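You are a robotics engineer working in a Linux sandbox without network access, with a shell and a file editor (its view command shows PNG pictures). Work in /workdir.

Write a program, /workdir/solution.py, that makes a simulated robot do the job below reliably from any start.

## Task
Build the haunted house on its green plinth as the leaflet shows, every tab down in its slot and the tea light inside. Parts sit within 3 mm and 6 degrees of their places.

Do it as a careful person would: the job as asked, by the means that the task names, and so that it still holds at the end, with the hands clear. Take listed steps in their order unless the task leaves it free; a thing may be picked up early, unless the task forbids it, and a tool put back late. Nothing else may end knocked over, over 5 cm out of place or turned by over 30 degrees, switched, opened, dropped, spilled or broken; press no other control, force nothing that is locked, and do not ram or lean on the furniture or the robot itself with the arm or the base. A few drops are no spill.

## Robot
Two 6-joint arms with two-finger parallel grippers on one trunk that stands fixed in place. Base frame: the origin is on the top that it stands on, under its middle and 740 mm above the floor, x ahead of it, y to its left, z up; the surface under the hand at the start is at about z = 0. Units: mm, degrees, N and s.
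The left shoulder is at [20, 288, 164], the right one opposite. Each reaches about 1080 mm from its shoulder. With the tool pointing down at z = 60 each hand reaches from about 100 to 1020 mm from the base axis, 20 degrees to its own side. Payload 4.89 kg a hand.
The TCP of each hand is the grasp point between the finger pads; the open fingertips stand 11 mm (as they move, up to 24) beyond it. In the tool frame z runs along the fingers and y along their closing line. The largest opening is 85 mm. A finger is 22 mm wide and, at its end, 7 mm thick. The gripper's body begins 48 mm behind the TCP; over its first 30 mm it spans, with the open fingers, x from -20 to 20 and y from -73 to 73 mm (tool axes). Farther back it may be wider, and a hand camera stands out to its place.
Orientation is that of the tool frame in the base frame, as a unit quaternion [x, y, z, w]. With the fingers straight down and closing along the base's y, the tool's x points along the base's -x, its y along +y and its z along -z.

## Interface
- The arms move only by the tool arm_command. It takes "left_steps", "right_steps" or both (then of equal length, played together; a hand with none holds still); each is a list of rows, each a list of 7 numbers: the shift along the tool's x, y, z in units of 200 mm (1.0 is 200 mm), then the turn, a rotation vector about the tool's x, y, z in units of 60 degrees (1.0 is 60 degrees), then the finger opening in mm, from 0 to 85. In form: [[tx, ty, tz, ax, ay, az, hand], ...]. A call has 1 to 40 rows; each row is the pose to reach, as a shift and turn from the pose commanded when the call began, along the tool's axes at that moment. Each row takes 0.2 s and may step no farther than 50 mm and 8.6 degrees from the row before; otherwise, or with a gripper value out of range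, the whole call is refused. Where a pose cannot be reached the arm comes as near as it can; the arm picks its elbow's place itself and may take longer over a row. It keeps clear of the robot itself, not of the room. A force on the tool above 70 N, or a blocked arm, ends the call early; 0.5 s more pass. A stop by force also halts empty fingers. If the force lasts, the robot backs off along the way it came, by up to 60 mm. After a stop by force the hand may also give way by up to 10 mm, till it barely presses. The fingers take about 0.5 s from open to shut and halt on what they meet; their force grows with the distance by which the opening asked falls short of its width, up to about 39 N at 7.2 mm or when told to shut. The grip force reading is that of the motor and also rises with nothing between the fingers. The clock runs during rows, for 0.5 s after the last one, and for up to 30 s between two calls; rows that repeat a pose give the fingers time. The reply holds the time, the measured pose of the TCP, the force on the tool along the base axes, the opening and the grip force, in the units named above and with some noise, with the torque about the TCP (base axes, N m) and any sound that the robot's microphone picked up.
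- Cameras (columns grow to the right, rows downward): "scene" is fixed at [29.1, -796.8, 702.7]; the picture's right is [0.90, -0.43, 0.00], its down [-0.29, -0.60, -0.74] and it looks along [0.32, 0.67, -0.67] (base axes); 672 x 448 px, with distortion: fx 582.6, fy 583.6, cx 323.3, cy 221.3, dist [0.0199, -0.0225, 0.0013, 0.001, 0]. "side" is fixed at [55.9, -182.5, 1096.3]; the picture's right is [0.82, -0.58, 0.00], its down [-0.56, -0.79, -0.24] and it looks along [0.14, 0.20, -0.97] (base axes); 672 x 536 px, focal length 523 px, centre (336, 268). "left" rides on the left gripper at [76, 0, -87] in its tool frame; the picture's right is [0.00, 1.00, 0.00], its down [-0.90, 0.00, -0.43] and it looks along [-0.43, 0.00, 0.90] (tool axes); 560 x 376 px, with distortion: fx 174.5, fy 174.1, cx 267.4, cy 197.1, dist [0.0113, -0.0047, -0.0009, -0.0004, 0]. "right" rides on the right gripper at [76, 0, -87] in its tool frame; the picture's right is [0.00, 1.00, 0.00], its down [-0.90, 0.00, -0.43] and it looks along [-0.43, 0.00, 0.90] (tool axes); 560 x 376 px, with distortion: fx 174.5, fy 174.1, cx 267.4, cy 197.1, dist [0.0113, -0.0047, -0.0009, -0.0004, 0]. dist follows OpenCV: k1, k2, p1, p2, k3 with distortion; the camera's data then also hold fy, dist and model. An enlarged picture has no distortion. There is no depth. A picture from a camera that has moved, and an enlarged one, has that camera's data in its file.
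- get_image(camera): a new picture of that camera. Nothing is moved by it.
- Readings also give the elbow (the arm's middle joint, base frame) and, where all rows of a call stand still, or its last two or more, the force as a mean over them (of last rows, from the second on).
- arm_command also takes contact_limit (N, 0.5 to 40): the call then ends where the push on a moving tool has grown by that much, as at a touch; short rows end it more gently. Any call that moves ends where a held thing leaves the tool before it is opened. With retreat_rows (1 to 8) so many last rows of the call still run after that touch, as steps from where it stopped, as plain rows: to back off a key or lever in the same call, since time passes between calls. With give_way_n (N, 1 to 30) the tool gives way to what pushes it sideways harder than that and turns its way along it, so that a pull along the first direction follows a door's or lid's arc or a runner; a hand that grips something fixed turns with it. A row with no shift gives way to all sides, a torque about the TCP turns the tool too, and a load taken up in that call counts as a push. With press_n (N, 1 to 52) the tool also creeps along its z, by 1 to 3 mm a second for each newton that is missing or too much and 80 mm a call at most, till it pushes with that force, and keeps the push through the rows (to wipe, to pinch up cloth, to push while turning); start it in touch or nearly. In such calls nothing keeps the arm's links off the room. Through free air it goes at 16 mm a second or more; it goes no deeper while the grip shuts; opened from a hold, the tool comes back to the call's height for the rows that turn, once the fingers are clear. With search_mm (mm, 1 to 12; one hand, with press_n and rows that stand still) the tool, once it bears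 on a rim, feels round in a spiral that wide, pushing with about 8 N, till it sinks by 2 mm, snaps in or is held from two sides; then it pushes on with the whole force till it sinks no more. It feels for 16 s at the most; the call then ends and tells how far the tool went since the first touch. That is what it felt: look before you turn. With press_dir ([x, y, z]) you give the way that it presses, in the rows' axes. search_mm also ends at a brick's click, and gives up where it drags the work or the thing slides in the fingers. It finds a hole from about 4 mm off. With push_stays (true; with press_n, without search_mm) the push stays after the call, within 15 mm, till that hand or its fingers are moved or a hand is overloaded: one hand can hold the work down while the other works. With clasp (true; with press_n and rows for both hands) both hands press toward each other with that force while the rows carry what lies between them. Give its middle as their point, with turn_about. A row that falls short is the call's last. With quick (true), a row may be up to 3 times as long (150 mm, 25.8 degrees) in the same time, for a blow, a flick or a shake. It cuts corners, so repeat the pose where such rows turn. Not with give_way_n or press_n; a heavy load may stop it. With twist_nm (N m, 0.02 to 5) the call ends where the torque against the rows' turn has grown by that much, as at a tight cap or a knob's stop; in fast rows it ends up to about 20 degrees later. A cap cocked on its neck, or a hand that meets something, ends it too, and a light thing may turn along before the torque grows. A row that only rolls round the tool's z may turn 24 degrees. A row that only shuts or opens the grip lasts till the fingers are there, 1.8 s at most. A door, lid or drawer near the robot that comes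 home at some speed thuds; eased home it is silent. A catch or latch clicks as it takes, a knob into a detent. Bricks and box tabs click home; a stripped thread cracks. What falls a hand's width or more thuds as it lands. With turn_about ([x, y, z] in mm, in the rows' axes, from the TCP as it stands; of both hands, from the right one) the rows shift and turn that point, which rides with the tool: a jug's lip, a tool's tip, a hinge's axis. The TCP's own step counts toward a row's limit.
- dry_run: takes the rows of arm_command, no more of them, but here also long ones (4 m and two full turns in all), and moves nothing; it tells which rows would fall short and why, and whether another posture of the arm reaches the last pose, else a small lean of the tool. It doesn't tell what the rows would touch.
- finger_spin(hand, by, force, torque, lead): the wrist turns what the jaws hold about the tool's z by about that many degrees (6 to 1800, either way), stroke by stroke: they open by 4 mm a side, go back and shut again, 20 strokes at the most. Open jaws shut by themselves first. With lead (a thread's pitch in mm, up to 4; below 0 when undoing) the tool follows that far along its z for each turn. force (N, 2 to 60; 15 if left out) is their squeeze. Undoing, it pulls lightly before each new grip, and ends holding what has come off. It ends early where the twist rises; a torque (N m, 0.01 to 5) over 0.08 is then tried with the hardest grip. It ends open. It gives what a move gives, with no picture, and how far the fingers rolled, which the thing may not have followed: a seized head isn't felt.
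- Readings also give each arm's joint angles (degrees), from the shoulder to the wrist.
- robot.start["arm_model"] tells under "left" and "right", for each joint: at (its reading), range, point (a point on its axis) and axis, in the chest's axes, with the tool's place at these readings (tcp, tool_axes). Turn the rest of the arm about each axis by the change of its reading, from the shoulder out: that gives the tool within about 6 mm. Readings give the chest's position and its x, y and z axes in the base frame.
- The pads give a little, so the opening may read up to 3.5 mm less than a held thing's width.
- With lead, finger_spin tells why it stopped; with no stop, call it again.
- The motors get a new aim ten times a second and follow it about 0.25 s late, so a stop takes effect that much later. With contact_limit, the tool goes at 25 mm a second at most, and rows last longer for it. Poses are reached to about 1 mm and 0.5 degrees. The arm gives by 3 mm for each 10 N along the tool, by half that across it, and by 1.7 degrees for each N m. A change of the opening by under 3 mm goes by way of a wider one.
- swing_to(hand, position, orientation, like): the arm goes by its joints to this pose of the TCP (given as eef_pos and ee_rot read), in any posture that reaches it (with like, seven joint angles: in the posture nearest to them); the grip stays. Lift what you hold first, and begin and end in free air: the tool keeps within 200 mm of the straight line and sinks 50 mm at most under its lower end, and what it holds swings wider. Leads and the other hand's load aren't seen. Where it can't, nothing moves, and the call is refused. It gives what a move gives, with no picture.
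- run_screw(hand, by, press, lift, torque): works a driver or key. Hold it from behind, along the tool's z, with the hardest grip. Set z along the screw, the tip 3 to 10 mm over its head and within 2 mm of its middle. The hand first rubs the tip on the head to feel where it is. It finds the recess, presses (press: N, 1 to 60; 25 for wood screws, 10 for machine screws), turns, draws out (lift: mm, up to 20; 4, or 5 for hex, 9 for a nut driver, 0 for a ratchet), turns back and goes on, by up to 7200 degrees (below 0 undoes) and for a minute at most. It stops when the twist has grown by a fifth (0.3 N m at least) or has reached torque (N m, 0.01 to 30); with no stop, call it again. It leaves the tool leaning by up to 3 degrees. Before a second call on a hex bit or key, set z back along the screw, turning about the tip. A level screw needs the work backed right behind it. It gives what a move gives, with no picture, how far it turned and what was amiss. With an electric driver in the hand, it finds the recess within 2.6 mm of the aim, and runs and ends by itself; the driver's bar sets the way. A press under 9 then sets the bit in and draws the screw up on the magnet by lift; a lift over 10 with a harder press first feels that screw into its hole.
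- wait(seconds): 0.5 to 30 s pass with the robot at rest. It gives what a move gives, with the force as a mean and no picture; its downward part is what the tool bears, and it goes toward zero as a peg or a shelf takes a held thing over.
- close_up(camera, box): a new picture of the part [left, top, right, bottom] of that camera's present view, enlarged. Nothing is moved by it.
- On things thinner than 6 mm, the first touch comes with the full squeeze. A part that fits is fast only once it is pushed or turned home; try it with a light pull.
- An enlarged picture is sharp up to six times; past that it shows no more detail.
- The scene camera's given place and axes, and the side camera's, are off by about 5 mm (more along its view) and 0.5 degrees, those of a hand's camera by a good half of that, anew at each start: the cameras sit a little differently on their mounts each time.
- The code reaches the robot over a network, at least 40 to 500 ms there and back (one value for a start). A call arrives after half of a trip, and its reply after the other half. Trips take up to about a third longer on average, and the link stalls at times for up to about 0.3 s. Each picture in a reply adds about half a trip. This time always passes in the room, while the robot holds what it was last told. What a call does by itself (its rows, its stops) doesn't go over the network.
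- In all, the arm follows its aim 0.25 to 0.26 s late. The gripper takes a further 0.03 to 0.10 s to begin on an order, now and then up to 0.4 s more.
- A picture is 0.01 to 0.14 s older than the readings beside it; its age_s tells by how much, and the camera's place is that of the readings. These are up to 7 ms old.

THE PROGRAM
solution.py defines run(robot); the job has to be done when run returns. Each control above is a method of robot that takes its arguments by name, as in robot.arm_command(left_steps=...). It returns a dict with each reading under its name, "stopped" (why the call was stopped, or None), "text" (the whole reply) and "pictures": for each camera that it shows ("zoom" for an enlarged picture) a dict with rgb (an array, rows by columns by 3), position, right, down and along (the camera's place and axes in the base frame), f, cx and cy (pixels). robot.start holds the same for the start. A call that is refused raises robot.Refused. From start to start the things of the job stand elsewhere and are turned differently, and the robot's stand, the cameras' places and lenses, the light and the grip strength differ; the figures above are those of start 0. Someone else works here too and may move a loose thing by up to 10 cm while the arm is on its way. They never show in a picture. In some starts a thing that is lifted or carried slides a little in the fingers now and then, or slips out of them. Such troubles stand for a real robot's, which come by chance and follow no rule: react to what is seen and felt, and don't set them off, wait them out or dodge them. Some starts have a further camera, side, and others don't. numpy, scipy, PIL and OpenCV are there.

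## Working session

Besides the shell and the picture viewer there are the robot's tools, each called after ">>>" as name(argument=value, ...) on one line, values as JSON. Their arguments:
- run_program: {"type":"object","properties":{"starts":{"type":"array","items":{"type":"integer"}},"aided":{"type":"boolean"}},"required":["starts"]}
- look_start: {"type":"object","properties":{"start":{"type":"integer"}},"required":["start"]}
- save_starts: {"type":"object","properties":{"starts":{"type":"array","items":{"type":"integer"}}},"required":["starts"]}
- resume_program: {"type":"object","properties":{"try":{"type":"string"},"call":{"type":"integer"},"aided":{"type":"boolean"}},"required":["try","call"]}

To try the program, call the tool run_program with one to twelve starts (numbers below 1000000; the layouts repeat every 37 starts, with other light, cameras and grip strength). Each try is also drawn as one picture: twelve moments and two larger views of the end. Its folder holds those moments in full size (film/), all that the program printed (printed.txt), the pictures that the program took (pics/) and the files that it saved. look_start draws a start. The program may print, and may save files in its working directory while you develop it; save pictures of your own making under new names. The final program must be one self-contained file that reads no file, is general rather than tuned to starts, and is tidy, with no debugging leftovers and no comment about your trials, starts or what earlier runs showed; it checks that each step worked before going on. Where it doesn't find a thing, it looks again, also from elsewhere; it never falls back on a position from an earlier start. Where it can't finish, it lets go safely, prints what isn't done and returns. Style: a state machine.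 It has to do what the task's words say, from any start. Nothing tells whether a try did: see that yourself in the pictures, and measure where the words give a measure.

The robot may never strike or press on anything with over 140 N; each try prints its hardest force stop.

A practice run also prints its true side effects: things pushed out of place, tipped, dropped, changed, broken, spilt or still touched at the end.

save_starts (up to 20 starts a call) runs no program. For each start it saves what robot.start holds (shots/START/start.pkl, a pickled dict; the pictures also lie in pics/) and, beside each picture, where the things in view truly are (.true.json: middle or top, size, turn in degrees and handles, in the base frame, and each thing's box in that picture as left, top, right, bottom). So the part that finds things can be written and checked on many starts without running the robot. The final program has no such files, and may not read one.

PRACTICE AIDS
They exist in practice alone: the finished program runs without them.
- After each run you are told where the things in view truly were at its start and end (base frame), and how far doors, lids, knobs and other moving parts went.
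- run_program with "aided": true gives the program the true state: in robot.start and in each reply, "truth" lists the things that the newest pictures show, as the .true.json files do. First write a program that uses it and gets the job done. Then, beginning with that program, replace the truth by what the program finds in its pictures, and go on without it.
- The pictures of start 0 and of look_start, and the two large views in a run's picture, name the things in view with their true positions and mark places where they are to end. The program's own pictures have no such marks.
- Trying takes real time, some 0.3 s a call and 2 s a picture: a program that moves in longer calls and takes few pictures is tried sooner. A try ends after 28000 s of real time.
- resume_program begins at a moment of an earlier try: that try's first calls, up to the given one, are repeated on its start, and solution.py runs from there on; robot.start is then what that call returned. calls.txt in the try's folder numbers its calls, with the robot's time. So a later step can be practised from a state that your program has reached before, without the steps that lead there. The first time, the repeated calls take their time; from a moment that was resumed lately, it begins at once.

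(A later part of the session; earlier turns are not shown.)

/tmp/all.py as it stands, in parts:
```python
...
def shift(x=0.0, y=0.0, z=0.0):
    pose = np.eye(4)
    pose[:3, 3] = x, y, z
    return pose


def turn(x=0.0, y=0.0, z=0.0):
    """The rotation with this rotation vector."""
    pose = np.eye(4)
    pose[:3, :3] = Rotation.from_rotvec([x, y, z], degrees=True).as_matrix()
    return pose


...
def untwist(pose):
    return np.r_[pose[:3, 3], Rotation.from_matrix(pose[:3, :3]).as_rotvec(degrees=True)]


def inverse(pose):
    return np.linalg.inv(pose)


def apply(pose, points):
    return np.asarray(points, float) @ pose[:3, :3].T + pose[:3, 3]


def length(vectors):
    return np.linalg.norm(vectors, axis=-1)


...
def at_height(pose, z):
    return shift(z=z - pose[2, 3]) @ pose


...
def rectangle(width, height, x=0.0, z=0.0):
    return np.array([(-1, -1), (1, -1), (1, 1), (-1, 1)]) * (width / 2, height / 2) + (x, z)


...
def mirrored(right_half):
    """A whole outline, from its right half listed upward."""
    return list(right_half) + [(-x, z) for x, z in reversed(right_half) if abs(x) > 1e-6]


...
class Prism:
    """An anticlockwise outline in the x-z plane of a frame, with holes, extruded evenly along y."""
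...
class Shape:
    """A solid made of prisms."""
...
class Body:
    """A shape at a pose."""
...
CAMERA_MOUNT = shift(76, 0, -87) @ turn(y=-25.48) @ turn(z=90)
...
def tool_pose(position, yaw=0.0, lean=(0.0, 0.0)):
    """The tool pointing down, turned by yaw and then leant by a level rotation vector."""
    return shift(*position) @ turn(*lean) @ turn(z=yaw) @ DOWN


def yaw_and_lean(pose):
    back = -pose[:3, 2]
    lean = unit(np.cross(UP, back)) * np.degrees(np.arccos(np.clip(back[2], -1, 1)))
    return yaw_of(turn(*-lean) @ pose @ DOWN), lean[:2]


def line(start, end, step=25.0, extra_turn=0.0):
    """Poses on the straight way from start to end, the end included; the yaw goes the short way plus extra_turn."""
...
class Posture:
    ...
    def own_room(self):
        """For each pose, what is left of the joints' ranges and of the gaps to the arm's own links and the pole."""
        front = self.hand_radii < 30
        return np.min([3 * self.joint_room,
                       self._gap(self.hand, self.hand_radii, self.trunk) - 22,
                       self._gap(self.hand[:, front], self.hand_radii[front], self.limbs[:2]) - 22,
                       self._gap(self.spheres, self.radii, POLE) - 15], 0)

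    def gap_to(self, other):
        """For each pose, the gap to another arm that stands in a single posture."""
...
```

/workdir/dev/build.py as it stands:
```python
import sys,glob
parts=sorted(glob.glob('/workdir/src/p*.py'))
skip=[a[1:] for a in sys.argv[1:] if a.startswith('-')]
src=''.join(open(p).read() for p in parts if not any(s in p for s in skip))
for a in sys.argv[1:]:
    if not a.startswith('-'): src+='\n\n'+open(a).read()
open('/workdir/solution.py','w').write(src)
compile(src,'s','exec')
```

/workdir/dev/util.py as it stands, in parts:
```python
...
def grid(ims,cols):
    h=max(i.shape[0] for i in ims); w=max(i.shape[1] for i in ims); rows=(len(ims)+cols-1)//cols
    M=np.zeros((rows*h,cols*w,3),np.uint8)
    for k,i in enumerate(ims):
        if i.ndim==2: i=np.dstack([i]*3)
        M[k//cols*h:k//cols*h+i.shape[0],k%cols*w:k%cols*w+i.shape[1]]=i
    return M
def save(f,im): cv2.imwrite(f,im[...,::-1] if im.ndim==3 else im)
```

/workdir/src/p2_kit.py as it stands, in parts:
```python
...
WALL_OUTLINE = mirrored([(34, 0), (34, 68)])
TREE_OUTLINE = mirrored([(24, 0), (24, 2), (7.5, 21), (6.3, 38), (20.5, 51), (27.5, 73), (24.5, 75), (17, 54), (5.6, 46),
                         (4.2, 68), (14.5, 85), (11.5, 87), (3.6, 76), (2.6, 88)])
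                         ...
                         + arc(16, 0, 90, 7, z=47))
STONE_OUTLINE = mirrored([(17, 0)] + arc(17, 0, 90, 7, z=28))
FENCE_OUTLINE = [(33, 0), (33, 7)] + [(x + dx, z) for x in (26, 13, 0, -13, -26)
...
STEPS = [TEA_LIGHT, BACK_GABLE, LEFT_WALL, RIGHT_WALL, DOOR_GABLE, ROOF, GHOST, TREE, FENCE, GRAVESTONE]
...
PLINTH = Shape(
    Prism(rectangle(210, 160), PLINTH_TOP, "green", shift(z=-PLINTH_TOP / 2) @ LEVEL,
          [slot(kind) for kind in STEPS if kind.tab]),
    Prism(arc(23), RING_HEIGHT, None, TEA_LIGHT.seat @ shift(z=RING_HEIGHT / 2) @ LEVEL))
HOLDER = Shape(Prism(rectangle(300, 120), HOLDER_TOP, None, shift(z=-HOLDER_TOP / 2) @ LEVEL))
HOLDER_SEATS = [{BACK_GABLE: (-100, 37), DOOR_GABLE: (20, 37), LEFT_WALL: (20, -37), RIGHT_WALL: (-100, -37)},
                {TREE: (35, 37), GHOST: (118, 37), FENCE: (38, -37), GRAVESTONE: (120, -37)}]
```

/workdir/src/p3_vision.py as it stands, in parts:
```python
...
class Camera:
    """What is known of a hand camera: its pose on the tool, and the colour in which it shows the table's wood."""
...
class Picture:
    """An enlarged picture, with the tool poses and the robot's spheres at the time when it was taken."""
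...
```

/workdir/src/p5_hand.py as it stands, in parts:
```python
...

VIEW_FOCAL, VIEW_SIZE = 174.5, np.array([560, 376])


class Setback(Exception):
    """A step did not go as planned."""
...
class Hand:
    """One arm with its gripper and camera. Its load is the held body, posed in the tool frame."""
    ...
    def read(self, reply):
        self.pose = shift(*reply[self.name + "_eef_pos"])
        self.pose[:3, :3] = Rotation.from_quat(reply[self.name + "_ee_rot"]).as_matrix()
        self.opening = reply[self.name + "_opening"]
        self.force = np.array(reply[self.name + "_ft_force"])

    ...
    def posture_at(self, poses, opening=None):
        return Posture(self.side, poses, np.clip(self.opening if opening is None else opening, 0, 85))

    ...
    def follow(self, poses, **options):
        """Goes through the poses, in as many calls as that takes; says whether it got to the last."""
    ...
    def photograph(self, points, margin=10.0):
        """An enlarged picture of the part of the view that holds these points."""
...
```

View /tmp/m.png

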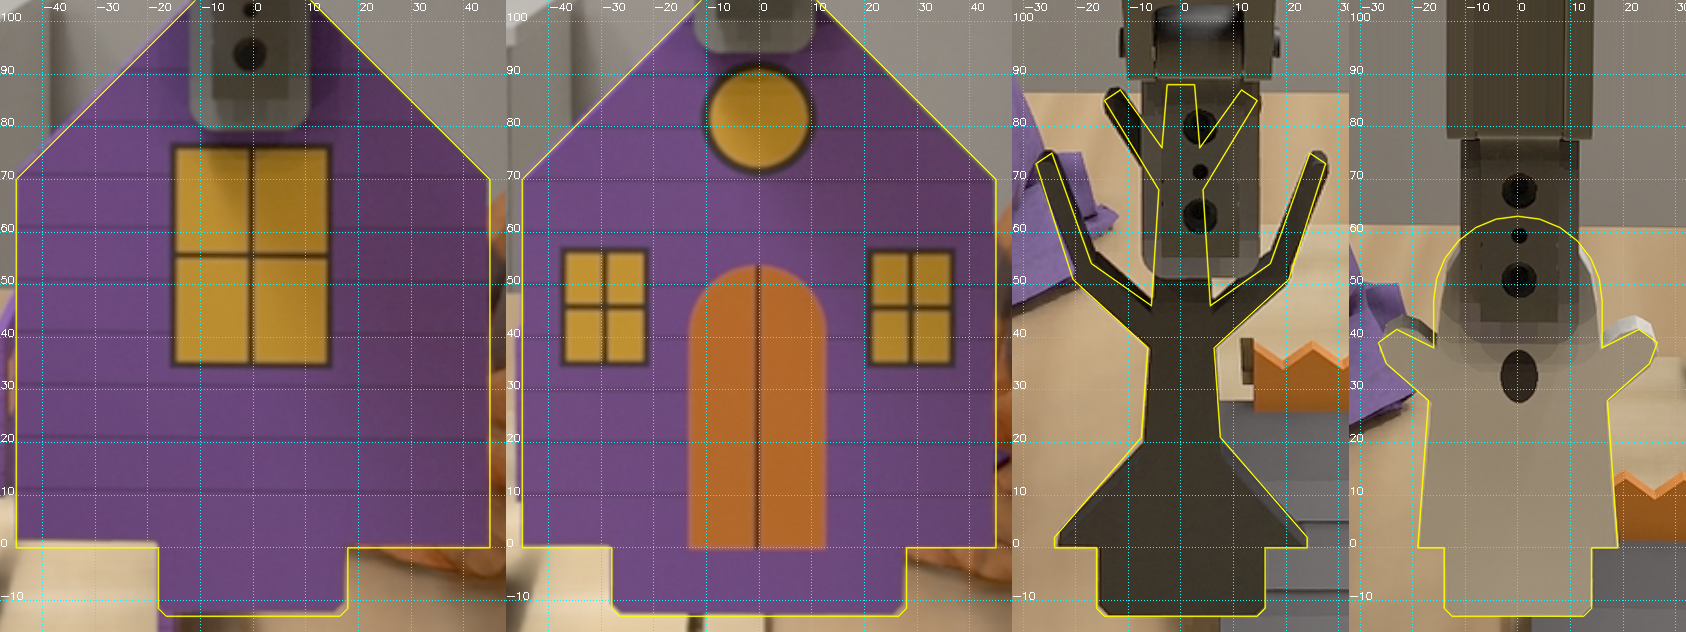

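View /tmp/m2.png

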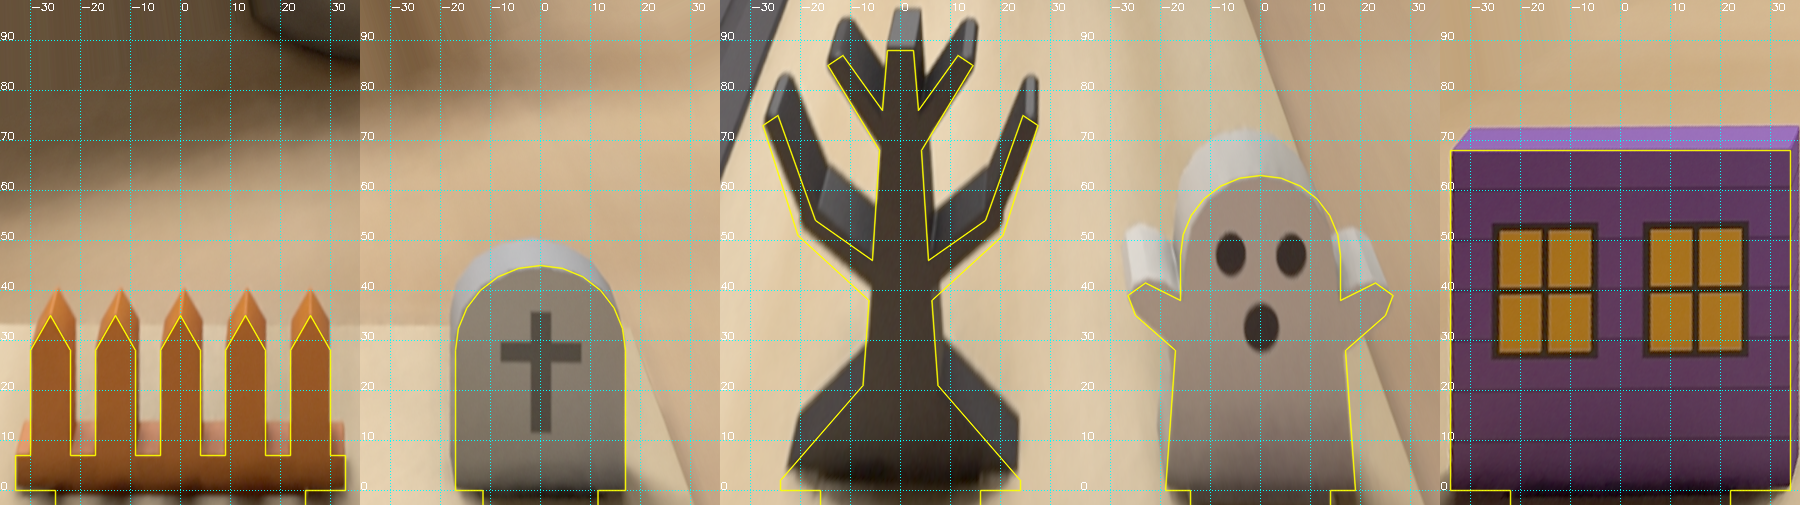

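```bash
cd /workdir/src && python3 - <<'E'
s=open('p2_kit.py').read()
a=s.index('TREE_OUTLINE'); b=s.index('STONE_OUTLINE')
s=s[:a]+'''TREE_OUTLINE = mirrored([(23.5, 0), (7.4, 19.5), (6.4, 38), (20.3, 50.5), (28, 73.5), (25, 74.7), (16.7, 54), (5.6, 46),
                         (4.2, 68), (14.7, 85), (12, 87), (3.6, 76), (2.8, 88)])
GHOST_OUTLINE = mirrored([(19, 0), (17.2, 28), (25.3, 35), (26.5, 38.5), (23.5, 41.5), (16.3, 38)]
                         + arc(16, 0, 90, 7, z=47))
'''+s[b:]
open('p2_kit.py','w').write(s)
s=open('p5_hand.py').read().replace("VIEW_FOCAL, VIEW_SIZE = 174.5, np.array([560, 376])\n\n\n",""); open('p5_hand.py','w').write(s)
E
cat > p6_scene.py <<'E'


# ----------------------------------------------------------------------------------------------------------------------
# The scene, and moving through it
# ----------------------------------------------------------------------------------------------------------------------

TRAVEL_HEIGHT = 310.0
ARM_GAP = 32.0
LEAFLET = Shape(Prism([(0, 0), (330, 0), (330, 265), (193, 265)], 640))
CUPBOARD = Shape(Prism(rectangle(400, 200, 200, 100), 1600))
CLOTH = Shape(Prism([(-100, 0), (100, 0), (50, 125), (-50, 125)], 130),
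              Prism([(-100, 0), (100, 0), (50, 125), (-50, 125)], 130, frame=turn(z=90)))


class Scene:
    """Where things are known to be. A body without a pose is lost or in a hand."""

    def __init__(self):
        self.plinth = Body(PLINTH)
        self.holders = [Body(HOLDER) for _ in HOLDER_SEATS]
        self.parts = {kind: Body(kind.shape) for kind in STEPS}
        self.leaflet = Body(LEAFLET, shift(440))
        self.clutter = [self.leaflet, Body(CUPBOARD, shift(430, 0, 790))]

    def kit(self, without=None):
        bodies = [self.plinth, *self.holders, *self.parts.values()]
        return [body for body in bodies if body.pose is not None and body is not without]

    def seat(self, kind):
        return self.plinth.pose @ kind.seat

    def gaps(self, centres, radii, without=None):
        """For each row of spheres, the least gap to the table and the things on it, up to 40 mm."""
        gaps = np.minimum(centres[..., 2] - radii, 40.0)
        for body in self.kit(without) + self.clutter:
            near = length(centres - body.centre) - radii < body.shape.radius + 40
            if near.any():
                reach = np.broadcast_to(radii, near.shape)[near]
                gaps[near] = np.minimum(gaps[near], body.distance(centres[near]) - reach)
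        return gaps.min(-1)

    def room(self, posture, without=None, load=None):
        """For each pose, the least room that arm and load have, less a margin that grows with the link's size."""
        moving = len(posture.hand_radii) + 7
        centres = np.delete(posture.spheres, slice(len(posture.hand_radii), moving), 1)
        radii = np.delete(posture.radii, slice(len(posture.hand_radii), moving))
        room = np.minimum(self.gaps(centres, 1.15 * radii, without), posture.own_room() + 5)
        if load:
            points = load.points[::4]
            centres = np.einsum("nij,sj->nsi", posture.poses[:, :3, :3], points) + posture.poses[:, None, :3, 3]
            room = np.minimum(room, self.gaps(centres, 2.0, without))
        return room


def routes(hand, start, target):
    """Ways through free air from one pose to another, the plainest first."""
    height = max(start[2, 3], target[2, 3], TRAVEL_HEIGHT)
    over = [at_height(start, height), at_height(target, height)]
    middle = (over[0][:3, 3] + over[1][:3, 3]) / 2
    homes = [tool_pose([max(middle[0], 370), middle[1], height]), tool_pose([400, 300 * hand.side, height + 30])]
    for stops in [[], over, *([over[0], home, over[1]] for home in homes)]:
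        way = [start[None]]
        for stop in [*stops, target]:
            if np.abs(stop - way[-1][-1]).max() > 1e-6:
                legs = [line(way[-1][-1], stop, 40.0, extra) for extra in (0, 360, -360)]
                way.append(min(legs, key=lambda leg: np.abs(np.diff(
                    hand.posture_at(np.concatenate([way[-1][-1:], leg])).roll)).sum()))
        yield np.concatenate(way)


class Driver:
    """Takes the hands through the scene, clear of it and of each other."""

    def __init__(self, scene):
        self.scene = scene

    def route(self, hand, target, gap=None):
        """The plainest way to the target that has room, if possible also past the other arm as that stands."""
        ranked = []
        for rank, way in enumerate(routes(hand, hand.aim, target)):
            posture = hand.posture_at(way)
            room = self.scene.room(posture, load=hand.load)
            distance = np.minimum(length(way[:, :3, 3] - way[0, :3, 3]), length(way[:, :3, 3] - way[-1, :3, 3]))
            wanted = np.minimum(np.minimum(room[0], room[-1]) + 0.2 * distance - 1, 15)
            apart = posture.gap_to(hand.other.posture)
            blocked = apart.min() < min(ARM_GAP, apart[0])
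            if room.min() > min(room[0], 1) - 1 and not (blocked and gap):
                ranked.append((max((wanted - room).max(), 0) + 3 * blocked + 0.1 * rank, rank, way))
                if ranked[-1][0] < 1:
                    break
        return min(ranked)[2] if ranked else None

    def parking(self, hand, swept):
        """Poses of a hand that keep its arm clear of the other arm's postures, the handiest first."""
        poses = [tool_pose([x, y * hand.side, z], yaw_and_lean(hand.aim)[0] * keep) for x, y, z, keep in
                 itertools.product((260, 340, 430), (230, 320, 420, 540, 700), (330, 440), (0, 1))]
        room = self.scene.room(hand.posture_at(np.array(poses)), load=hand.load)
        ranked = []
        for pose in itertools.compress(poses, room > 8):
            gap = swept.gap_to(hand.posture_at(pose)).min()
            if gap > ARM_GAP - 8:
                ranked.append((length(untwist(inverse(hand.aim) @ pose)) - 12 * min(gap, 80), len(ranked), pose))
        return [pose for _, _, pose in sorted(ranked)]

    def make_way(self, hand, poses):
        """Moves the other arm if it stands where this hand's arm has to go."""
        swept = hand.posture_at(poses, max(hand.opening, hand.grip))
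        if swept.gap_to(hand.other.posture).min() > ARM_GAP + 8:
            return
        for pose in self.parking(hand.other, swept)[:12]:
            way = self.route(hand.other, pose, gap=True)
            if way is not None and hand.other.follow(way[1:]):
                return
        if swept.gap_to(hand.other.posture).min() < ARM_GAP - 8:
            raise Setback("the other arm is in the way")

    def go(self, hand, target, then=()):
        """Takes a hand to a pose in free air, with the other arm also out of the way of the poses to follow."""
        way = self.route(hand, target)
        if way is None:
            raise Setback("there is no free way for the hand")
        self.make_way(hand, np.array([*way, *then]))
        if not hand.follow(way[1:]):
            raise Setback("the hand was held up on its way")


def view_poses(target, azimuth, slant, distance):
    """Tool poses whose camera sees the target from that bearing, that far off the vertical and that far away."""
    direction = apply(turn(z=azimuth) @ turn(y=slant), UP)
    poses = []
    for aside in (0, 50, -50):
        pose = turn(z=azimuth + 180) @ turn(y=-max(slant - 28, 0)) @ turn(z=aside) @ DOWN
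        poses.append(shift(*(target + distance * direction - apply(pose, CAMERA_MOUNT[:3, 3]))) @ pose)
    return poses
E
cat > ../dev/e9.py <<'E'
import pickle
np.set_printoptions(precision=2,suppress=True,linewidth=170)
def run(robot):
    L,R=Hand(robot,'left',1),Hand(robot,'right',-1); L.other,R.other=R,L
    scene=Scene(); D=Driver(scene); log=[]; truth={}
    cu=robot.close_up
    def close_up(**k):
        r=cu(**k); truth['t']=r.get('truth'); truth['z']=r['pictures']['zoom']; return r
    robot.close_up=close_up
    def shot(tag,H,pts,margin=10):
        p=H.photograph(pts,margin)
        log.append(dict(tag=tag,hand=H.name,data=truth['z'],tool=p.tool,carrier=p.carrier,spheres=p.spheres,truth=truth['t'])); pickle.dump(log,open('log.pkl','wb'))
        return p
    T={}
    for H in (L,R):
        s=H.side
        for (x,y,yaw),(a,b,c,d) in (((280,400,0),(90,520,130,640)),((400,330,-135),(90,480,60,600)),((290,130,-20),(70,520,-200,350))):
            D.go(H,tool_pose([x,y*s,340],yaw*s))
            shot('survey',H,[[i,j*s,20] for i in (a,b) for j in (c,d)],0)
            for t in truth['t']: T[t['name']]=t
    for t in log[0]['truth']+log[1]['truth']: pass
    for n,k in (('house plinth',4),('house roof',3),('battery tea light',2)):
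        c=np.array(T[n]['centre'])
        for H in ((L,R) if k==4 else (L,) if c[1]>0 else (R,)):
            done=0
            for az in {4:(180,90,-90,0,135,-135),3:(0,120,-120,60,-60,180),2:(0,110,-110,60,-60)}[k]:
                if done>=k: break
                for pose in view_poses(c,az,22 if k==4 else 35,290 if k>2 else 280):
                    if scene.room(H.posture_at(pose))[0]<5: continue
                    try: D.go(H,pose)
                    except Setback as e: print(n,az,e); continue
                    r={4:100,3:70,2:25}[k]
                    shot(n,H,c+[[r,0,0],[-r,0,0],[0,r,0],[0,-r,0],[0,0,r/2]]); done+=1; break
            print(n,H.name,done)
E
cd /workdir; python3 dev/build.py dev/e9.py
```

```text
(no output)
```

>>> run_program(starts=[0,8,13,19,23,25], aided=true)

```text
start 0: the program ran to its end; ended at 110 s after 53 calls; force stops 0; side effects: none; picture: runs/012_start0/film.png
truly, at the start (base frame, mm): house plinth middle [400.0, -45.0, 15.0], turned 174.0 degrees; back gable middle [296.0, 342.0, 67.0], turned -95.0 degrees; side wall middle [222.0, 348.0, 44.0], turned -95.0 degrees; door gable middle [285.0, 222.0, 67.0], turned -95.0 degrees; bare tree middle [310.0, -365.0, 54.0], turned -90.0 degrees; ghost figure middle [310.0, -448.0, 41.0], turned -90.0 degrees; gravestone middle [236.0, -450.0, 32.0], turned -90.0 degrees; picket fence middle [236.0, -368.0, 27.0], turned -90.0 degrees; side wall middle [212.0, 229.0, 44.0], turned -95.0 degrees; battery tea light middle [373.0, 139.0, 18.0], turned 59.0 degrees; house roof middle [342.0, -221.0, 48.0], turned -114.0 degrees; purple t-shirt middle [482.0, -455.0, 36.0], its own corners (two of the hem, then the upper outer ends) [[483.0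, -375.0, 2.0], [493.0, -447.0, 2.0], [390.0, -502.0, 1.0], [565.0, -400.0, 1.0]], the middle of its top edge [469.0, -537.0, 5.0], 19% lying open; haunted house leaflet middle [625.0, -40.0, 133.0], turned -90.0 degrees; orange t-shirt middle [478.0, 375.0, 36.0], its own corners (two of the hem, then the upper outer ends) [[477.0, 296.0, 2.0], [467.0, 368.0, 2.0], [570.0, 422.0, 1.0], [395.0, 320.0, 1.0]], the middle of its top edge [491.0, 457.0, 5.0], 20% lying open; figure holder middle [273.0, -330.0, 8.0], turned -90.0 degrees; wall holder middle [250.0, 245.0, 8.0], turned -95.0 degrees
truly, at the end (base frame, mm): house plinth middle [400.0, -45.0, 15.0], turned 174.0 degrees; back gable middle [296.0, 342.0, 67.0], turned -95.0 degrees; side wall middle [222.0, 348.0, 44.0], turned -95.0 degrees; door gable middle [285.0, 222.0, 67.0], turned -95.0 degrees; bare tree middle [310.0, -365.0, 54.0], turned -90.0 degrees; ghost figure middle [310.0, -448.0, 41.0], turned -90.0 degrees; gravestone middle [236.0, -450.0, 32.0], turned -90.0 degrees; picket fence middle [236.0, -368.0, 27.0], turned -90.0 degrees; side wall middle [212.0, 229.0, 44.0], turned -95.0 degrees; battery tea light middle [373.0, 139.0, 18.0], turned 59.0 degrees; house roof middle [342.0, -221.0, 48.0], turned -114.0 degrees; wall holder middle [250.0, 245.0, 8.0], turned -95.0 degrees; figure holder middle [273.0, -330.0, 8.0], turned -90.0 degrees; orange t-shirt middle [478.0, 375.0, 36.0], its own corners (two of the hem, then the upper outer ends) [[477.0, 296.0, 2.0], [467.0, 368.0, 2.0], [570.0, 422.0, 1.0], [395.0, 320.0, 1.0]], the middle of its top edge [491.0, 457.0, 5.0], 20% lying open; purple t-shirt middle [482.0, -455.0, 36.0], its own corners (two of the hem, then the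 upper outer ends) [[483.0, -375.0, 2.0], [493.0, -447.0, 2.0], [390.0, -502.0, 1.0], [565.0, -400.0, 1.0]], the middle of its top edge [469.0, -537.0, 5.0], 19% lying open; haunted house leaflet middle [625.0, -40.0, 133.0], turned -90.0 degrees
house plinth left 4
house plinth right 4
house roof right 3
battery tea light left 2

start 8: the program crashed; ended at 15 s after 9 calls; force stops 0; side effects: none; picture: runs/012_start8/film.png
truly, at the start (base frame, mm): house plinth middle [230.0, 46.0, 15.0], turned 178.0 degrees; back gable middle [310.0, 400.0, 67.0], turned -90.0 degrees; side wall middle [236.0, 400.0, 44.0], turned -90.0 degrees; door gable middle [310.0, 280.0, 67.0], turned -90.0 degrees; bare tree middle [310.0, -315.0, 54.0], turned -90.0 degrees; ghost figure middle [310.0, -398.0, 41.0], turned -90.0 degrees; gravestone middle [236.0, -400.0, 32.0], turned -90.0 degrees; picket fence middle [236.0, -318.0, 27.0], turned -90.0 degrees; side wall middle [236.0, 280.0, 44.0], turned -90.0 degrees; battery tea light middle [359.0, 215.0, 18.0], turned -80.0 degrees; house roof middle [141.0, -277.0, 48.0], turned -143.0 degrees; purple t-shirt middle [482.0, -405.0, 36.0], its own corners (two of the hem, then the upper outer ends) [[483.0, -325.0, 2.0], [493.0, -397.0, 2.0], [390.0, -452.0, 1.0], [565.0, -350.0, 1.0]], the middle of its top edge [469.0, -487.0, 5.0], 19% lying open; haunted house leaflet middle [615.0, 65.0, 133.0], turned -90.0 degrees; figure holder middle [273.0, -280.0, 8.0], turned -90.0 degrees; orange t-shirt middle [478.0, 425.0, 36.0], its own corners (two of the hem, then the upper outer ends) [[477.0, 346.0, 2.0], [467.0, 418.0, 2.0], [570.0, 472.0, 1.0], [395.0, 370.0, 1.0]], the middle of its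 top edge [491.0, 507.0, 5.0], 20% lying open; wall holder middle [273.0, 300.0, 8.0], turned -90.0 degrees
truly, at the end (base frame, mm): house plinth middle [230.0, 46.0, 15.0], turned 178.0 degrees; back gable middle [310.0, 400.0, 67.0], turned -90.0 degrees; side wall middle [236.0, 400.0, 44.0], turned -90.0 degrees; door gable middle [310.0, 280.0, 67.0], turned -90.0 degrees; bare tree middle [322.0, -317.0, 54.0], turned -90.0 degrees; ghost figure middle [321.0, -400.0, 41.0], turned -90.0 degrees; gravestone middle [247.0, -402.0, 32.0], turned -91.0 degrees; picket fence middle [247.0, -320.0, 27.0], turned -91.0 degrees; side wall middle [236.0, 280.0, 44.0], turned -90.0 degrees; battery tea light middle [359.0, 215.0, 18.0], turned -80.0 degrees; house roof middle [161.0, -286.0, 48.0], turned -148.0 degrees; figure holder middle [284.0, -282.0, 8.0], turned -90.0 degrees; purple t-shirt middle [482.0, -405.0, 36.0], its own corners (two of the hem, then the upper outer ends) [[483.0, -325.0, 2.0], [493.0, -397.0, 2.0], [390.0, -452.0, 1.0], [565.0, -350.0, 1.0]], the middle of its top edge [469.0, -487.0, 5.0], 19% lying open; wall holder middle [273.0, 300.0, 8.0], turned -90.0 degrees; haunted house leaflet middle [615.0, 65.0, 133.0], turned -90.0 degrees
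Traceback (most recent call last):
  File "solution.py", line 939, in run
    D.go(H,tool_pose([x,y*s,340],yaw*s))
    ~~~~^^^^^^^^^^^^^^^^^^^^^^^^^^^^^^^^
  File "solution.py", line 909, in go
    raise Setback("the hand was held up on its way")
<run_path>.Setback: the hand was held up on its way

start 13: the program ran to its end; ended at 130 s after 55 calls; force stops 0; side effects: none; picture: runs/012_start13/film.png
truly, at the start (base frame, mm): house plinth middle [226.0, 18.0, 15.0], turned 164.0 degrees; back gable middle [310.0, 400.0, 67.0], turned -90.0 degrees; side wall middle [236.0, 400.0, 44.0], turned -90.0 degrees; door gable middle [310.0, 280.0, 67.0], turned -90.0 degrees; bare tree middle [310.0, -315.0, 54.0], turned -90.0 degrees; ghost figure middle [310.0, -398.0, 41.0], turned -90.0 degrees; gravestone middle [236.0, -400.0, 32.0], turned -90.0 degrees; picket fence middle [236.0, -318.0, 27.0], turned -90.0 degrees; side wall middle [236.0, 280.0, 44.0], turned -90.0 degrees; battery tea light middle [191.0, 353.0, 25.0], turned 5.0 degrees; house roof middle [323.0, -197.0, 48.0], turned -19.0 degrees; haunted house leaflet middle [618.0, 42.0, 133.0], turned -91.0 degrees; purple t-shirt middle [482.0, -405.0, 36.0], its own corners (two of the hem, then the upper outer ends) [[482.0, -325.0, 2.0], [493.0, -398.0, 2.0], [390.0, -452.0, 1.0], [565.0, -350.0, 1.0]], the middle of its top edge [469.0, -487.0, 5.0], 19% lying open; orange t-shirt middle [478.0, 425.0, 36.0], its own corners (two of the hem, then the upper outer ends) [[478.0, 345.0, 2.0], [467.0, 418.0, 2.0], [570.0, 472.0, 1.0], [395.0, 370.0, 1.0]], the middle of its top edge [491.0, 507.0, 5.0], 20% lying open; figure holder middle [273.0, -280.0, 8.0],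 turned -90.0 degrees; wall holder middle [273.0, 300.0, 8.0], turned -90.0 degrees
truly, at the end (base frame, mm): house plinth middle [226.0, 18.0, 15.0], turned 164.0 degrees; back gable middle [310.0, 400.0, 67.0], turned -90.0 degrees; side wall middle [236.0, 400.0, 44.0], turned -90.0 degrees; door gable middle [310.0, 280.0, 67.0], turned -90.0 degrees; bare tree middle [310.0, -315.0, 54.0], turned -90.0 degrees; ghost figure middle [310.0, -398.0, 41.0], turned -90.0 degrees; gravestone middle [236.0, -400.0, 32.0], turned -90.0 degrees; picket fence middle [236.0, -318.0, 27.0], turned -90.0 degrees; side wall middle [236.0, 280.0, 44.0], turned -90.0 degrees; battery tea light middle [191.0, 353.0, 25.0], turned 5.0 degrees; house roof middle [323.0, -197.0, 48.0], turned -19.0 degrees; wall holder middle [273.0, 300.0, 8.0], turned -90.0 degrees; figure holder middle [273.0, -280.0, 8.0], turned -90.0 degrees; purple t-shirt middle [482.0, -405.0, 36.0], its own corners (two of the hem, then the upper outer ends) [[482.0, -325.0, 2.0], [493.0, -398.0, 2.0], [390.0, -452.0, 1.0], [565.0, -350.0, 1.0]], the middle of its top edge [469.0, -487.0, 5.0], 19% lying open; orange t-shirt middle [478.0, 425.0, 36.0], its own corners (two of the hem, then the upper outer ends) [[478.0, 345.0, 2.0], [467.0, 418.0, 2.0], [570.0, 472.0, 1.0], [395.0, 370.0, 1.0]], the middle of its top edge [491.0, 507.0, 5.0], 20% lying open
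house plinth left 4
house plinth right 4
house roof right 3
battery tea light left 2

start 19: the program ran to its end; ended at 139 s after 62 calls; force stops 0; side effects: none; picture: runs/012_start19/film.png
truly, at the start (base frame, mm): house plinth middle [207.0, 16.0, 15.0], turned 84.0 degrees; back gable middle [260.0, 400.0, 67.0], turned -90.0 degrees; side wall middle [186.0, 400.0, 44.0], turned -90.0 degrees; door gable middle [260.0, 280.0, 67.0], turned -90.0 degrees; bare tree middle [260.0, -315.0, 54.0], turned -90.0 degrees; ghost figure middle [260.0, -398.0, 41.0], turned -90.0 degrees; gravestone middle [186.0, -400.0, 32.0], turned -90.0 degrees; picket fence middle [186.0, -318.0, 27.0], turned -90.0 degrees; side wall middle [186.0, 280.0, 44.0], turned -90.0 degrees; battery tea light middle [265.0, 492.0, 18.0], turned 40.0 degrees; house roof middle [126.0, -186.0, 51.0], turned 74.0 degrees; haunted house leaflet middle [540.0, 45.0, 133.0], turned -81.0 degrees; purple t-shirt middle [432.0, -405.0, 36.0], its own corners (two of the hem, then the upper outer ends) [[433.0, -325.0, 2.0], [443.0, -397.0, 2.0], [340.0, -452.0, 1.0], [515.0, -350.0, 1.0]], the middle of its top edge [419.0, -487.0, 5.0], 19% lying open; figure holder middle [223.0, -280.0, 8.0], turned -90.0 degrees; orange t-shirt middle [428.0, 425.0, 36.0], its own corners (two of the hem, then the upper outer ends) [[427.0, 346.0, 2.0], [417.0, 418.0, 2.0], [520.0, 472.0, 1.0], [345.0, 370.0, 1.0]], the middle of its top edge [441.0, 507.0, 5.0], 20% lying open
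truly, at the end (base frame, mm): house plinth middle [207.0, 16.0, 15.0], turned 84.0 degrees; back gable middle [260.0, 398.0, 67.0], turned -90.0 degrees; side wall middle [187.0, 398.0, 44.0], turned -89.0 degrees; door gable middle [261.0, 278.0, 67.0], turned -90.0 degrees; bare tree middle [260.0, -315.0, 54.0], turned -90.0 degrees; ghost figure middle [260.0, -398.0, 41.0], turned -90.0 degrees; gravestone middle [186.0, -400.0, 32.0], turned -90.0 degrees; picket fence middle [186.0, -318.0, 27.0], turned -90.0 degrees; side wall middle [187.0, 278.0, 44.0], turned -90.0 degrees; battery tea light middle [265.0, 492.0, 18.0], turned 40.0 degrees; house roof middle [126.0, -186.0, 51.0], turned 74.0 degrees; orange t-shirt middle [428.0, 425.0, 36.0], its own corners (two of the hem, then the upper outer ends) [[427.0, 346.0, 2.0], [417.0, 418.0, 2.0], [520.0, 472.0, 1.0], [345.0, 370.0, 1.0]], the middle of its top edge [441.0, 507.0, 5.0], 20% lying open; wall holder middle [224.0, 298.0, 8.0], turned -90.0 degrees; figure holder middle [223.0, -280.0, 8.0], turned -90.0 degrees; haunted house leaflet middle [540.0, 45.0, 133.0], turned -81.0 degrees; purple t-shirt middle [432.0, -405.0, 36.0], its own corners (two of the hem, then the upper outer ends) [[433.0, -325.0, 2.0], [443.0, -397.0, 2.0], [340.0, -452.0, 1.0], [515.0, -350.0, 1.0]], the middle of its top edge [419.0, -487.0, 5.0], 19% lying open
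house plinth left 4
house plinth right 4
house roof right 3
battery tea light 110 the hand was held up on its way
battery tea light 110 the hand was held up on its way
battery tea light 110 the hand was held up on its way
battery tea light -110 the hand was held up on its way
battery tea light 60 the hand was held up on its way
battery tea light 60 the hand was held up on its way
battery tea light -60 the hand was held up on its way
battery tea light -60 the hand was held up on its way
battery tea light left 2

start 23: the program ran to its end; ended at 115 s after 56 calls; force stops 0; side effects: none; picture: runs/012_start23/film.png
truly, at the start (base frame, mm): house plinth middle [298.0, 20.0, 15.0], turned -93.0 degrees; back gable middle [310.0, 400.0, 67.0], turned -90.0 degrees; side wall middle [236.0, 400.0, 44.0], turned -90.0 degrees; door gable middle [310.0, 280.0, 67.0], turned -90.0 degrees; bare tree middle [310.0, -315.0, 54.0], turned -90.0 degrees; ghost figure middle [310.0, -398.0, 41.0], turned -90.0 degrees; gravestone middle [236.0, -400.0, 32.0], turned -90.0 degrees; picket fence middle [236.0, -318.0, 27.0], turned -90.0 degrees; side wall middle [236.0, 280.0, 44.0], turned -90.0 degrees; battery tea light middle [342.0, 481.0, 18.0], turned -177.0 degrees; house roof middle [294.0, -192.0, 56.0], turned -26.0 degrees; purple t-shirt middle [482.0, -405.0, 36.0], its own corners (two of the hem, then the upper outer ends) [[483.0, -325.0, 2.0], [493.0, -397.0, 2.0], [390.0, -452.0, 1.0], [565.0, -350.0, 1.0]], the middle of its top edge [469.0, -487.0, 5.0], 19% lying open; haunted house leaflet middle [611.0, -19.0, 133.0], turned -91.0 degrees
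truly, at the end (base frame, mm): house plinth middle [298.0, 20.0, 15.0], turned -93.0 degrees; back gable middle [310.0, 400.0, 67.0], turned -90.0 degrees; side wall middle [236.0, 400.0, 44.0], turned -90.0 degrees; door gable middle [310.0, 280.0, 67.0], turned -90.0 degrees; bare tree middle [310.0, -315.0, 54.0], turned -90.0 degrees; ghost figure middle [310.0, -398.0, 41.0], turned -90.0 degrees; gravestone middle [236.0, -400.0, 32.0], turned -90.0 degrees; picket fence middle [236.0, -318.0, 27.0], turned -90.0 degrees; side wall middle [236.0, 280.0, 44.0], turned -90.0 degrees; battery tea light middle [342.0, 481.0, 18.0], turned -177.0 degrees; house roof middle [294.0, -192.0, 56.0], turned -26.0 degrees; figure holder middle [273.0, -280.0, 8.0], turned -90.0 degrees; orange t-shirt middle [478.0, 425.0, 36.0], its own corners (two of the hem, then the upper outer ends) [[477.0, 346.0, 2.0], [467.0, 418.0, 2.0], [570.0, 472.0, 1.0], [395.0, 370.0, 1.0]], the middle of its top edge [491.0, 507.0, 5.0], 20% lying open; wall holder middle [273.0, 300.0, 8.0], turned -90.0 degrees; purple t-shirt middle [482.0, -405.0, 36.0], its own corners (two of the hem, then the upper outer ends) [[483.0, -325.0, 2.0], [493.0, -397.0, 2.0], [390.0, -452.0, 1.0], [565.0, -350.0, 1.0]], the middle of its top edge [469.0, -487.0, 5.0], 19% lying open; haunted house leaflet middle [611.0, -19.0, 133.0], turned -91.0 degrees
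house plinth left 4
house plinth right 4
house roof right 3
battery tea light left 2

start 25: the program ran to its end; ended at 116 s after 55 calls; force stops 0; side effects: none; picture: runs/012_start25/film.png
truly, at the start (base frame, mm): house plinth middle [373.0, 1.0, 15.0], turned 9.0 degrees; back gable middle [309.0, 393.0, 67.0], turned -97.0 degrees; side wall middle [235.0, 402.0, 44.0], turned -97.0 degrees; door gable middle [295.0, 274.0, 67.0], turned -97.0 degrees; bare tree middle [310.0, -315.0, 54.0], turned -90.0 degrees; ghost figure middle [310.0, -398.0, 41.0], turned -90.0 degrees; gravestone middle [236.0, -400.0, 32.0], turned -90.0 degrees; picket fence middle [236.0, -318.0, 27.0], turned -90.0 degrees; side wall middle [221.0, 282.0, 44.0], turned -97.0 degrees; battery tea light middle [146.0, 0.0, 18.0], turned -90.0 degrees; house roof middle [160.0, -231.0, 48.0], turned 87.0 degrees; haunted house leaflet middle [610.0, 38.0, 133.0], turned -90.0 degrees; purple t-shirt middle [482.0, -405.0, 36.0], its own corners (two of the hem, then the upper outer ends) [[482.0, -325.0, 2.0], [493.0, -398.0, 2.0], [390.0, -452.0, 1.0], [565.0, -350.0, 1.0]], the middle of its top edge [469.0, -487.0, 5.0], 19% lying open; orange t-shirt middle [478.0, 425.0, 36.0], its own corners (two of the hem, then the upper outer ends) [[478.0, 345.0, 2.0], [467.0, 418.0, 2.0], [570.0, 472.0, 1.0], [395.0, 370.0, 1.0]], the middle of its top edge [491.0, 507.0, 5.0], 20% lying open; figure holder middle [273.0, -280.0, 8.0], turned -90.0 degrees; wall holder middle [260.0, 298.0, 8.0], turned -97.0 degrees
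truly, at the end (base frame, mm): house plinth middle [373.0, 1.0, 15.0], turned 9.0 degrees; back gable middle [309.0, 393.0, 67.0], turned -97.0 degrees; side wall middle [235.0, 402.0, 44.0], turned -97.0 degrees; door gable middle [295.0, 274.0, 67.0], turned -97.0 degrees; bare tree middle [310.0, -315.0, 54.0], turned -90.0 degrees; ghost figure middle [310.0, -398.0, 41.0], turned -90.0 degrees; gravestone middle [236.0, -400.0, 32.0], turned -90.0 degrees; picket fence middle [236.0, -318.0, 27.0], turned -90.0 degrees; side wall middle [221.0, 282.0, 44.0], turned -97.0 degrees; battery tea light middle [146.0, 0.0, 18.0], turned -90.0 degrees; house roof middle [160.0, -231.0, 48.0], turned 87.0 degrees; wall holder middle [260.0, 298.0, 8.0], turned -97.0 degrees; figure holder middle [273.0, -280.0, 8.0], turned -90.0 degrees; orange t-shirt middle [478.0, 425.0, 36.0], its own corners (two of the hem, then the upper outer ends) [[478.0, 345.0, 2.0], [467.0, 418.0, 2.0], [570.0, 472.0, 1.0], [395.0, 370.0, 1.0]], the middle of its top edge [491.0, 507.0, 5.0], 20% lying open
house plinth left 4
house plinth right 4
house roof right 3
battery tea light right 2
```

```bash
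cd /workdir; cut -c1-220 runs/012_start8/calls.txt; ls runs/012_start8 runs/012_start8/film; sed -n '50,62p' runs/012_start19/calls.txt | cut -c1-200
```

```text
1 2.6 s arm_command
2 2.7 s close_up
3 6.3 s arm_command
4 8.3 s arm_command
5 8.4 s close_up
6 12.0 s arm_command
7 13.4 s arm_command
8 13.4 s close_up
9 15.3 s arm_command
runs/012_start8:
calls.txt
film
film.png
log.pkl
pics
printed.txt
solution.py

runs/012_start8/film:
00_0s.png
01_0s.png
02_6s.png
03_6s.png
04_6s.png
05_6s.png
06_12s.png
07_12s.png
08_12s.png
09_12s.png
10_15s.png
11_15s.png
50 118.4 s arm_command
51 118.8 s close_up
52 122.9 s arm_command
53 124.7 s arm_command
54 125.9 s arm_command
55 128.1 s arm_command
56 129.7 s arm_command
57 131.3 s arm_command
58 133.2 s arm_command
59 135.0 s arm_command
60 136.5 s arm_command
61 138.6 s arm_command
62 139.1 s close_up
```

View /workdir/runs/012_start8/film.png

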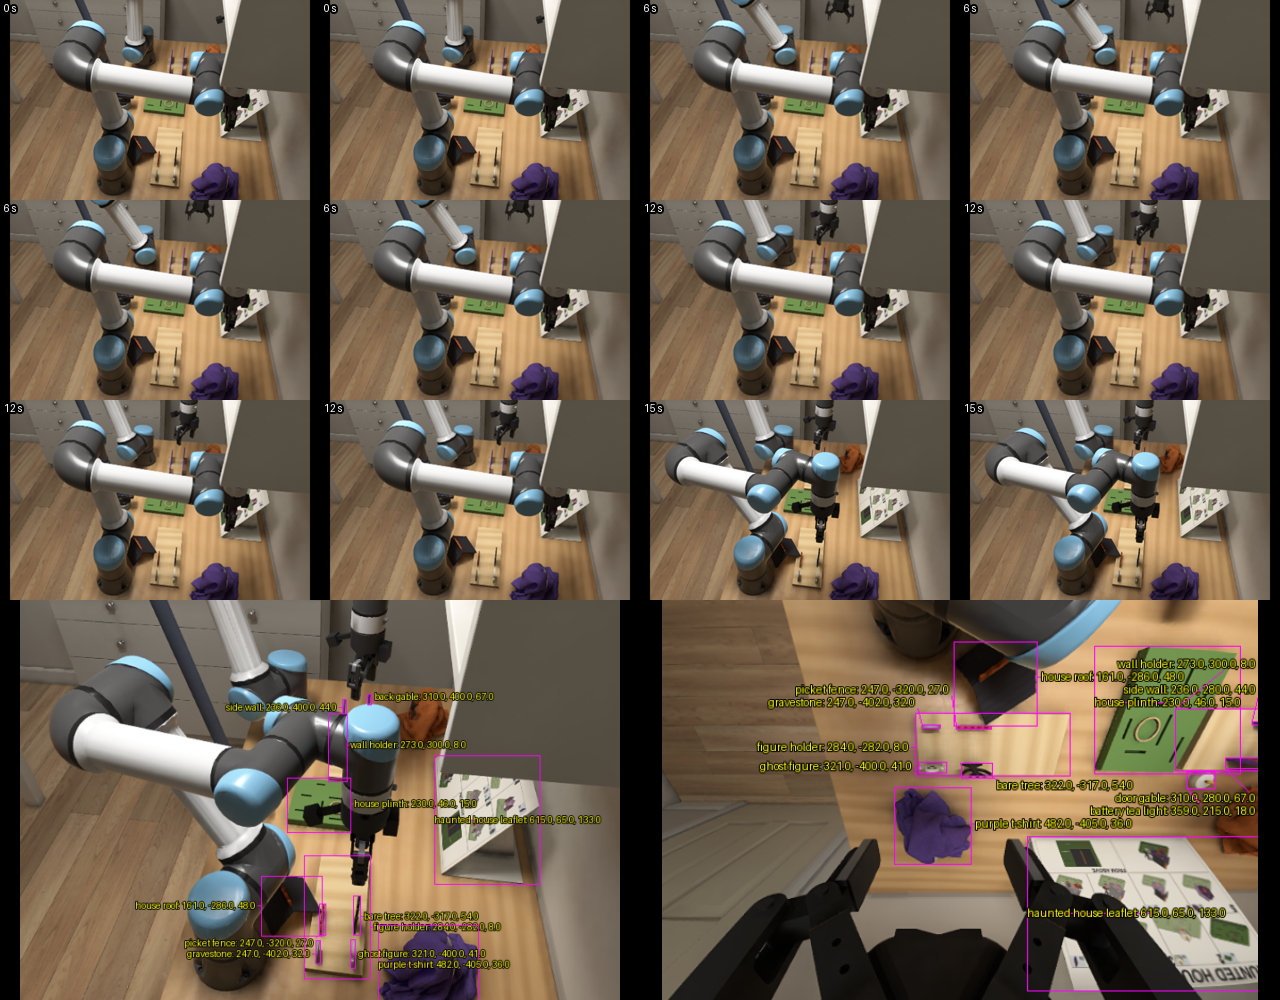

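```bash
cd /workdir; cat >> dev/lib.py <<'E'
def loadlog(f):
    log=pickle.load(open(f,'rb')); cams={'left':Camera(CAMERA_MOUNT),'right':Camera(CAMERA_MOUNT)}
    for e in log: e['pic']=Picture(e['data'],cams[e['hand']],e['tool'],e['carrier'],e['spheres'])
    return log,cams
def small(im,s): return cv2.resize(np.asarray(im,np.uint8),None,fx=s,fy=s,interpolation=cv2.INTER_AREA)
E
python3 - <<'E'
exec(open('/workdir/dev/lib.py').read())
ims=[]
log,_=loadlog('runs/012_start13/log.pkl'); ims+=[e['pic'].rgb for e in log if e['tag']=='survey']
for s in (0,19): 
    log,_=loadlog(f'runs/012_start{s}/log.pkl'); ims+=[e['pic'].rgb for e in log if e['tag']=='house roof']
save('/tmp/m.png',grid([small(i,.85) for i in ims],3))
E
```

```text
(no output)
```

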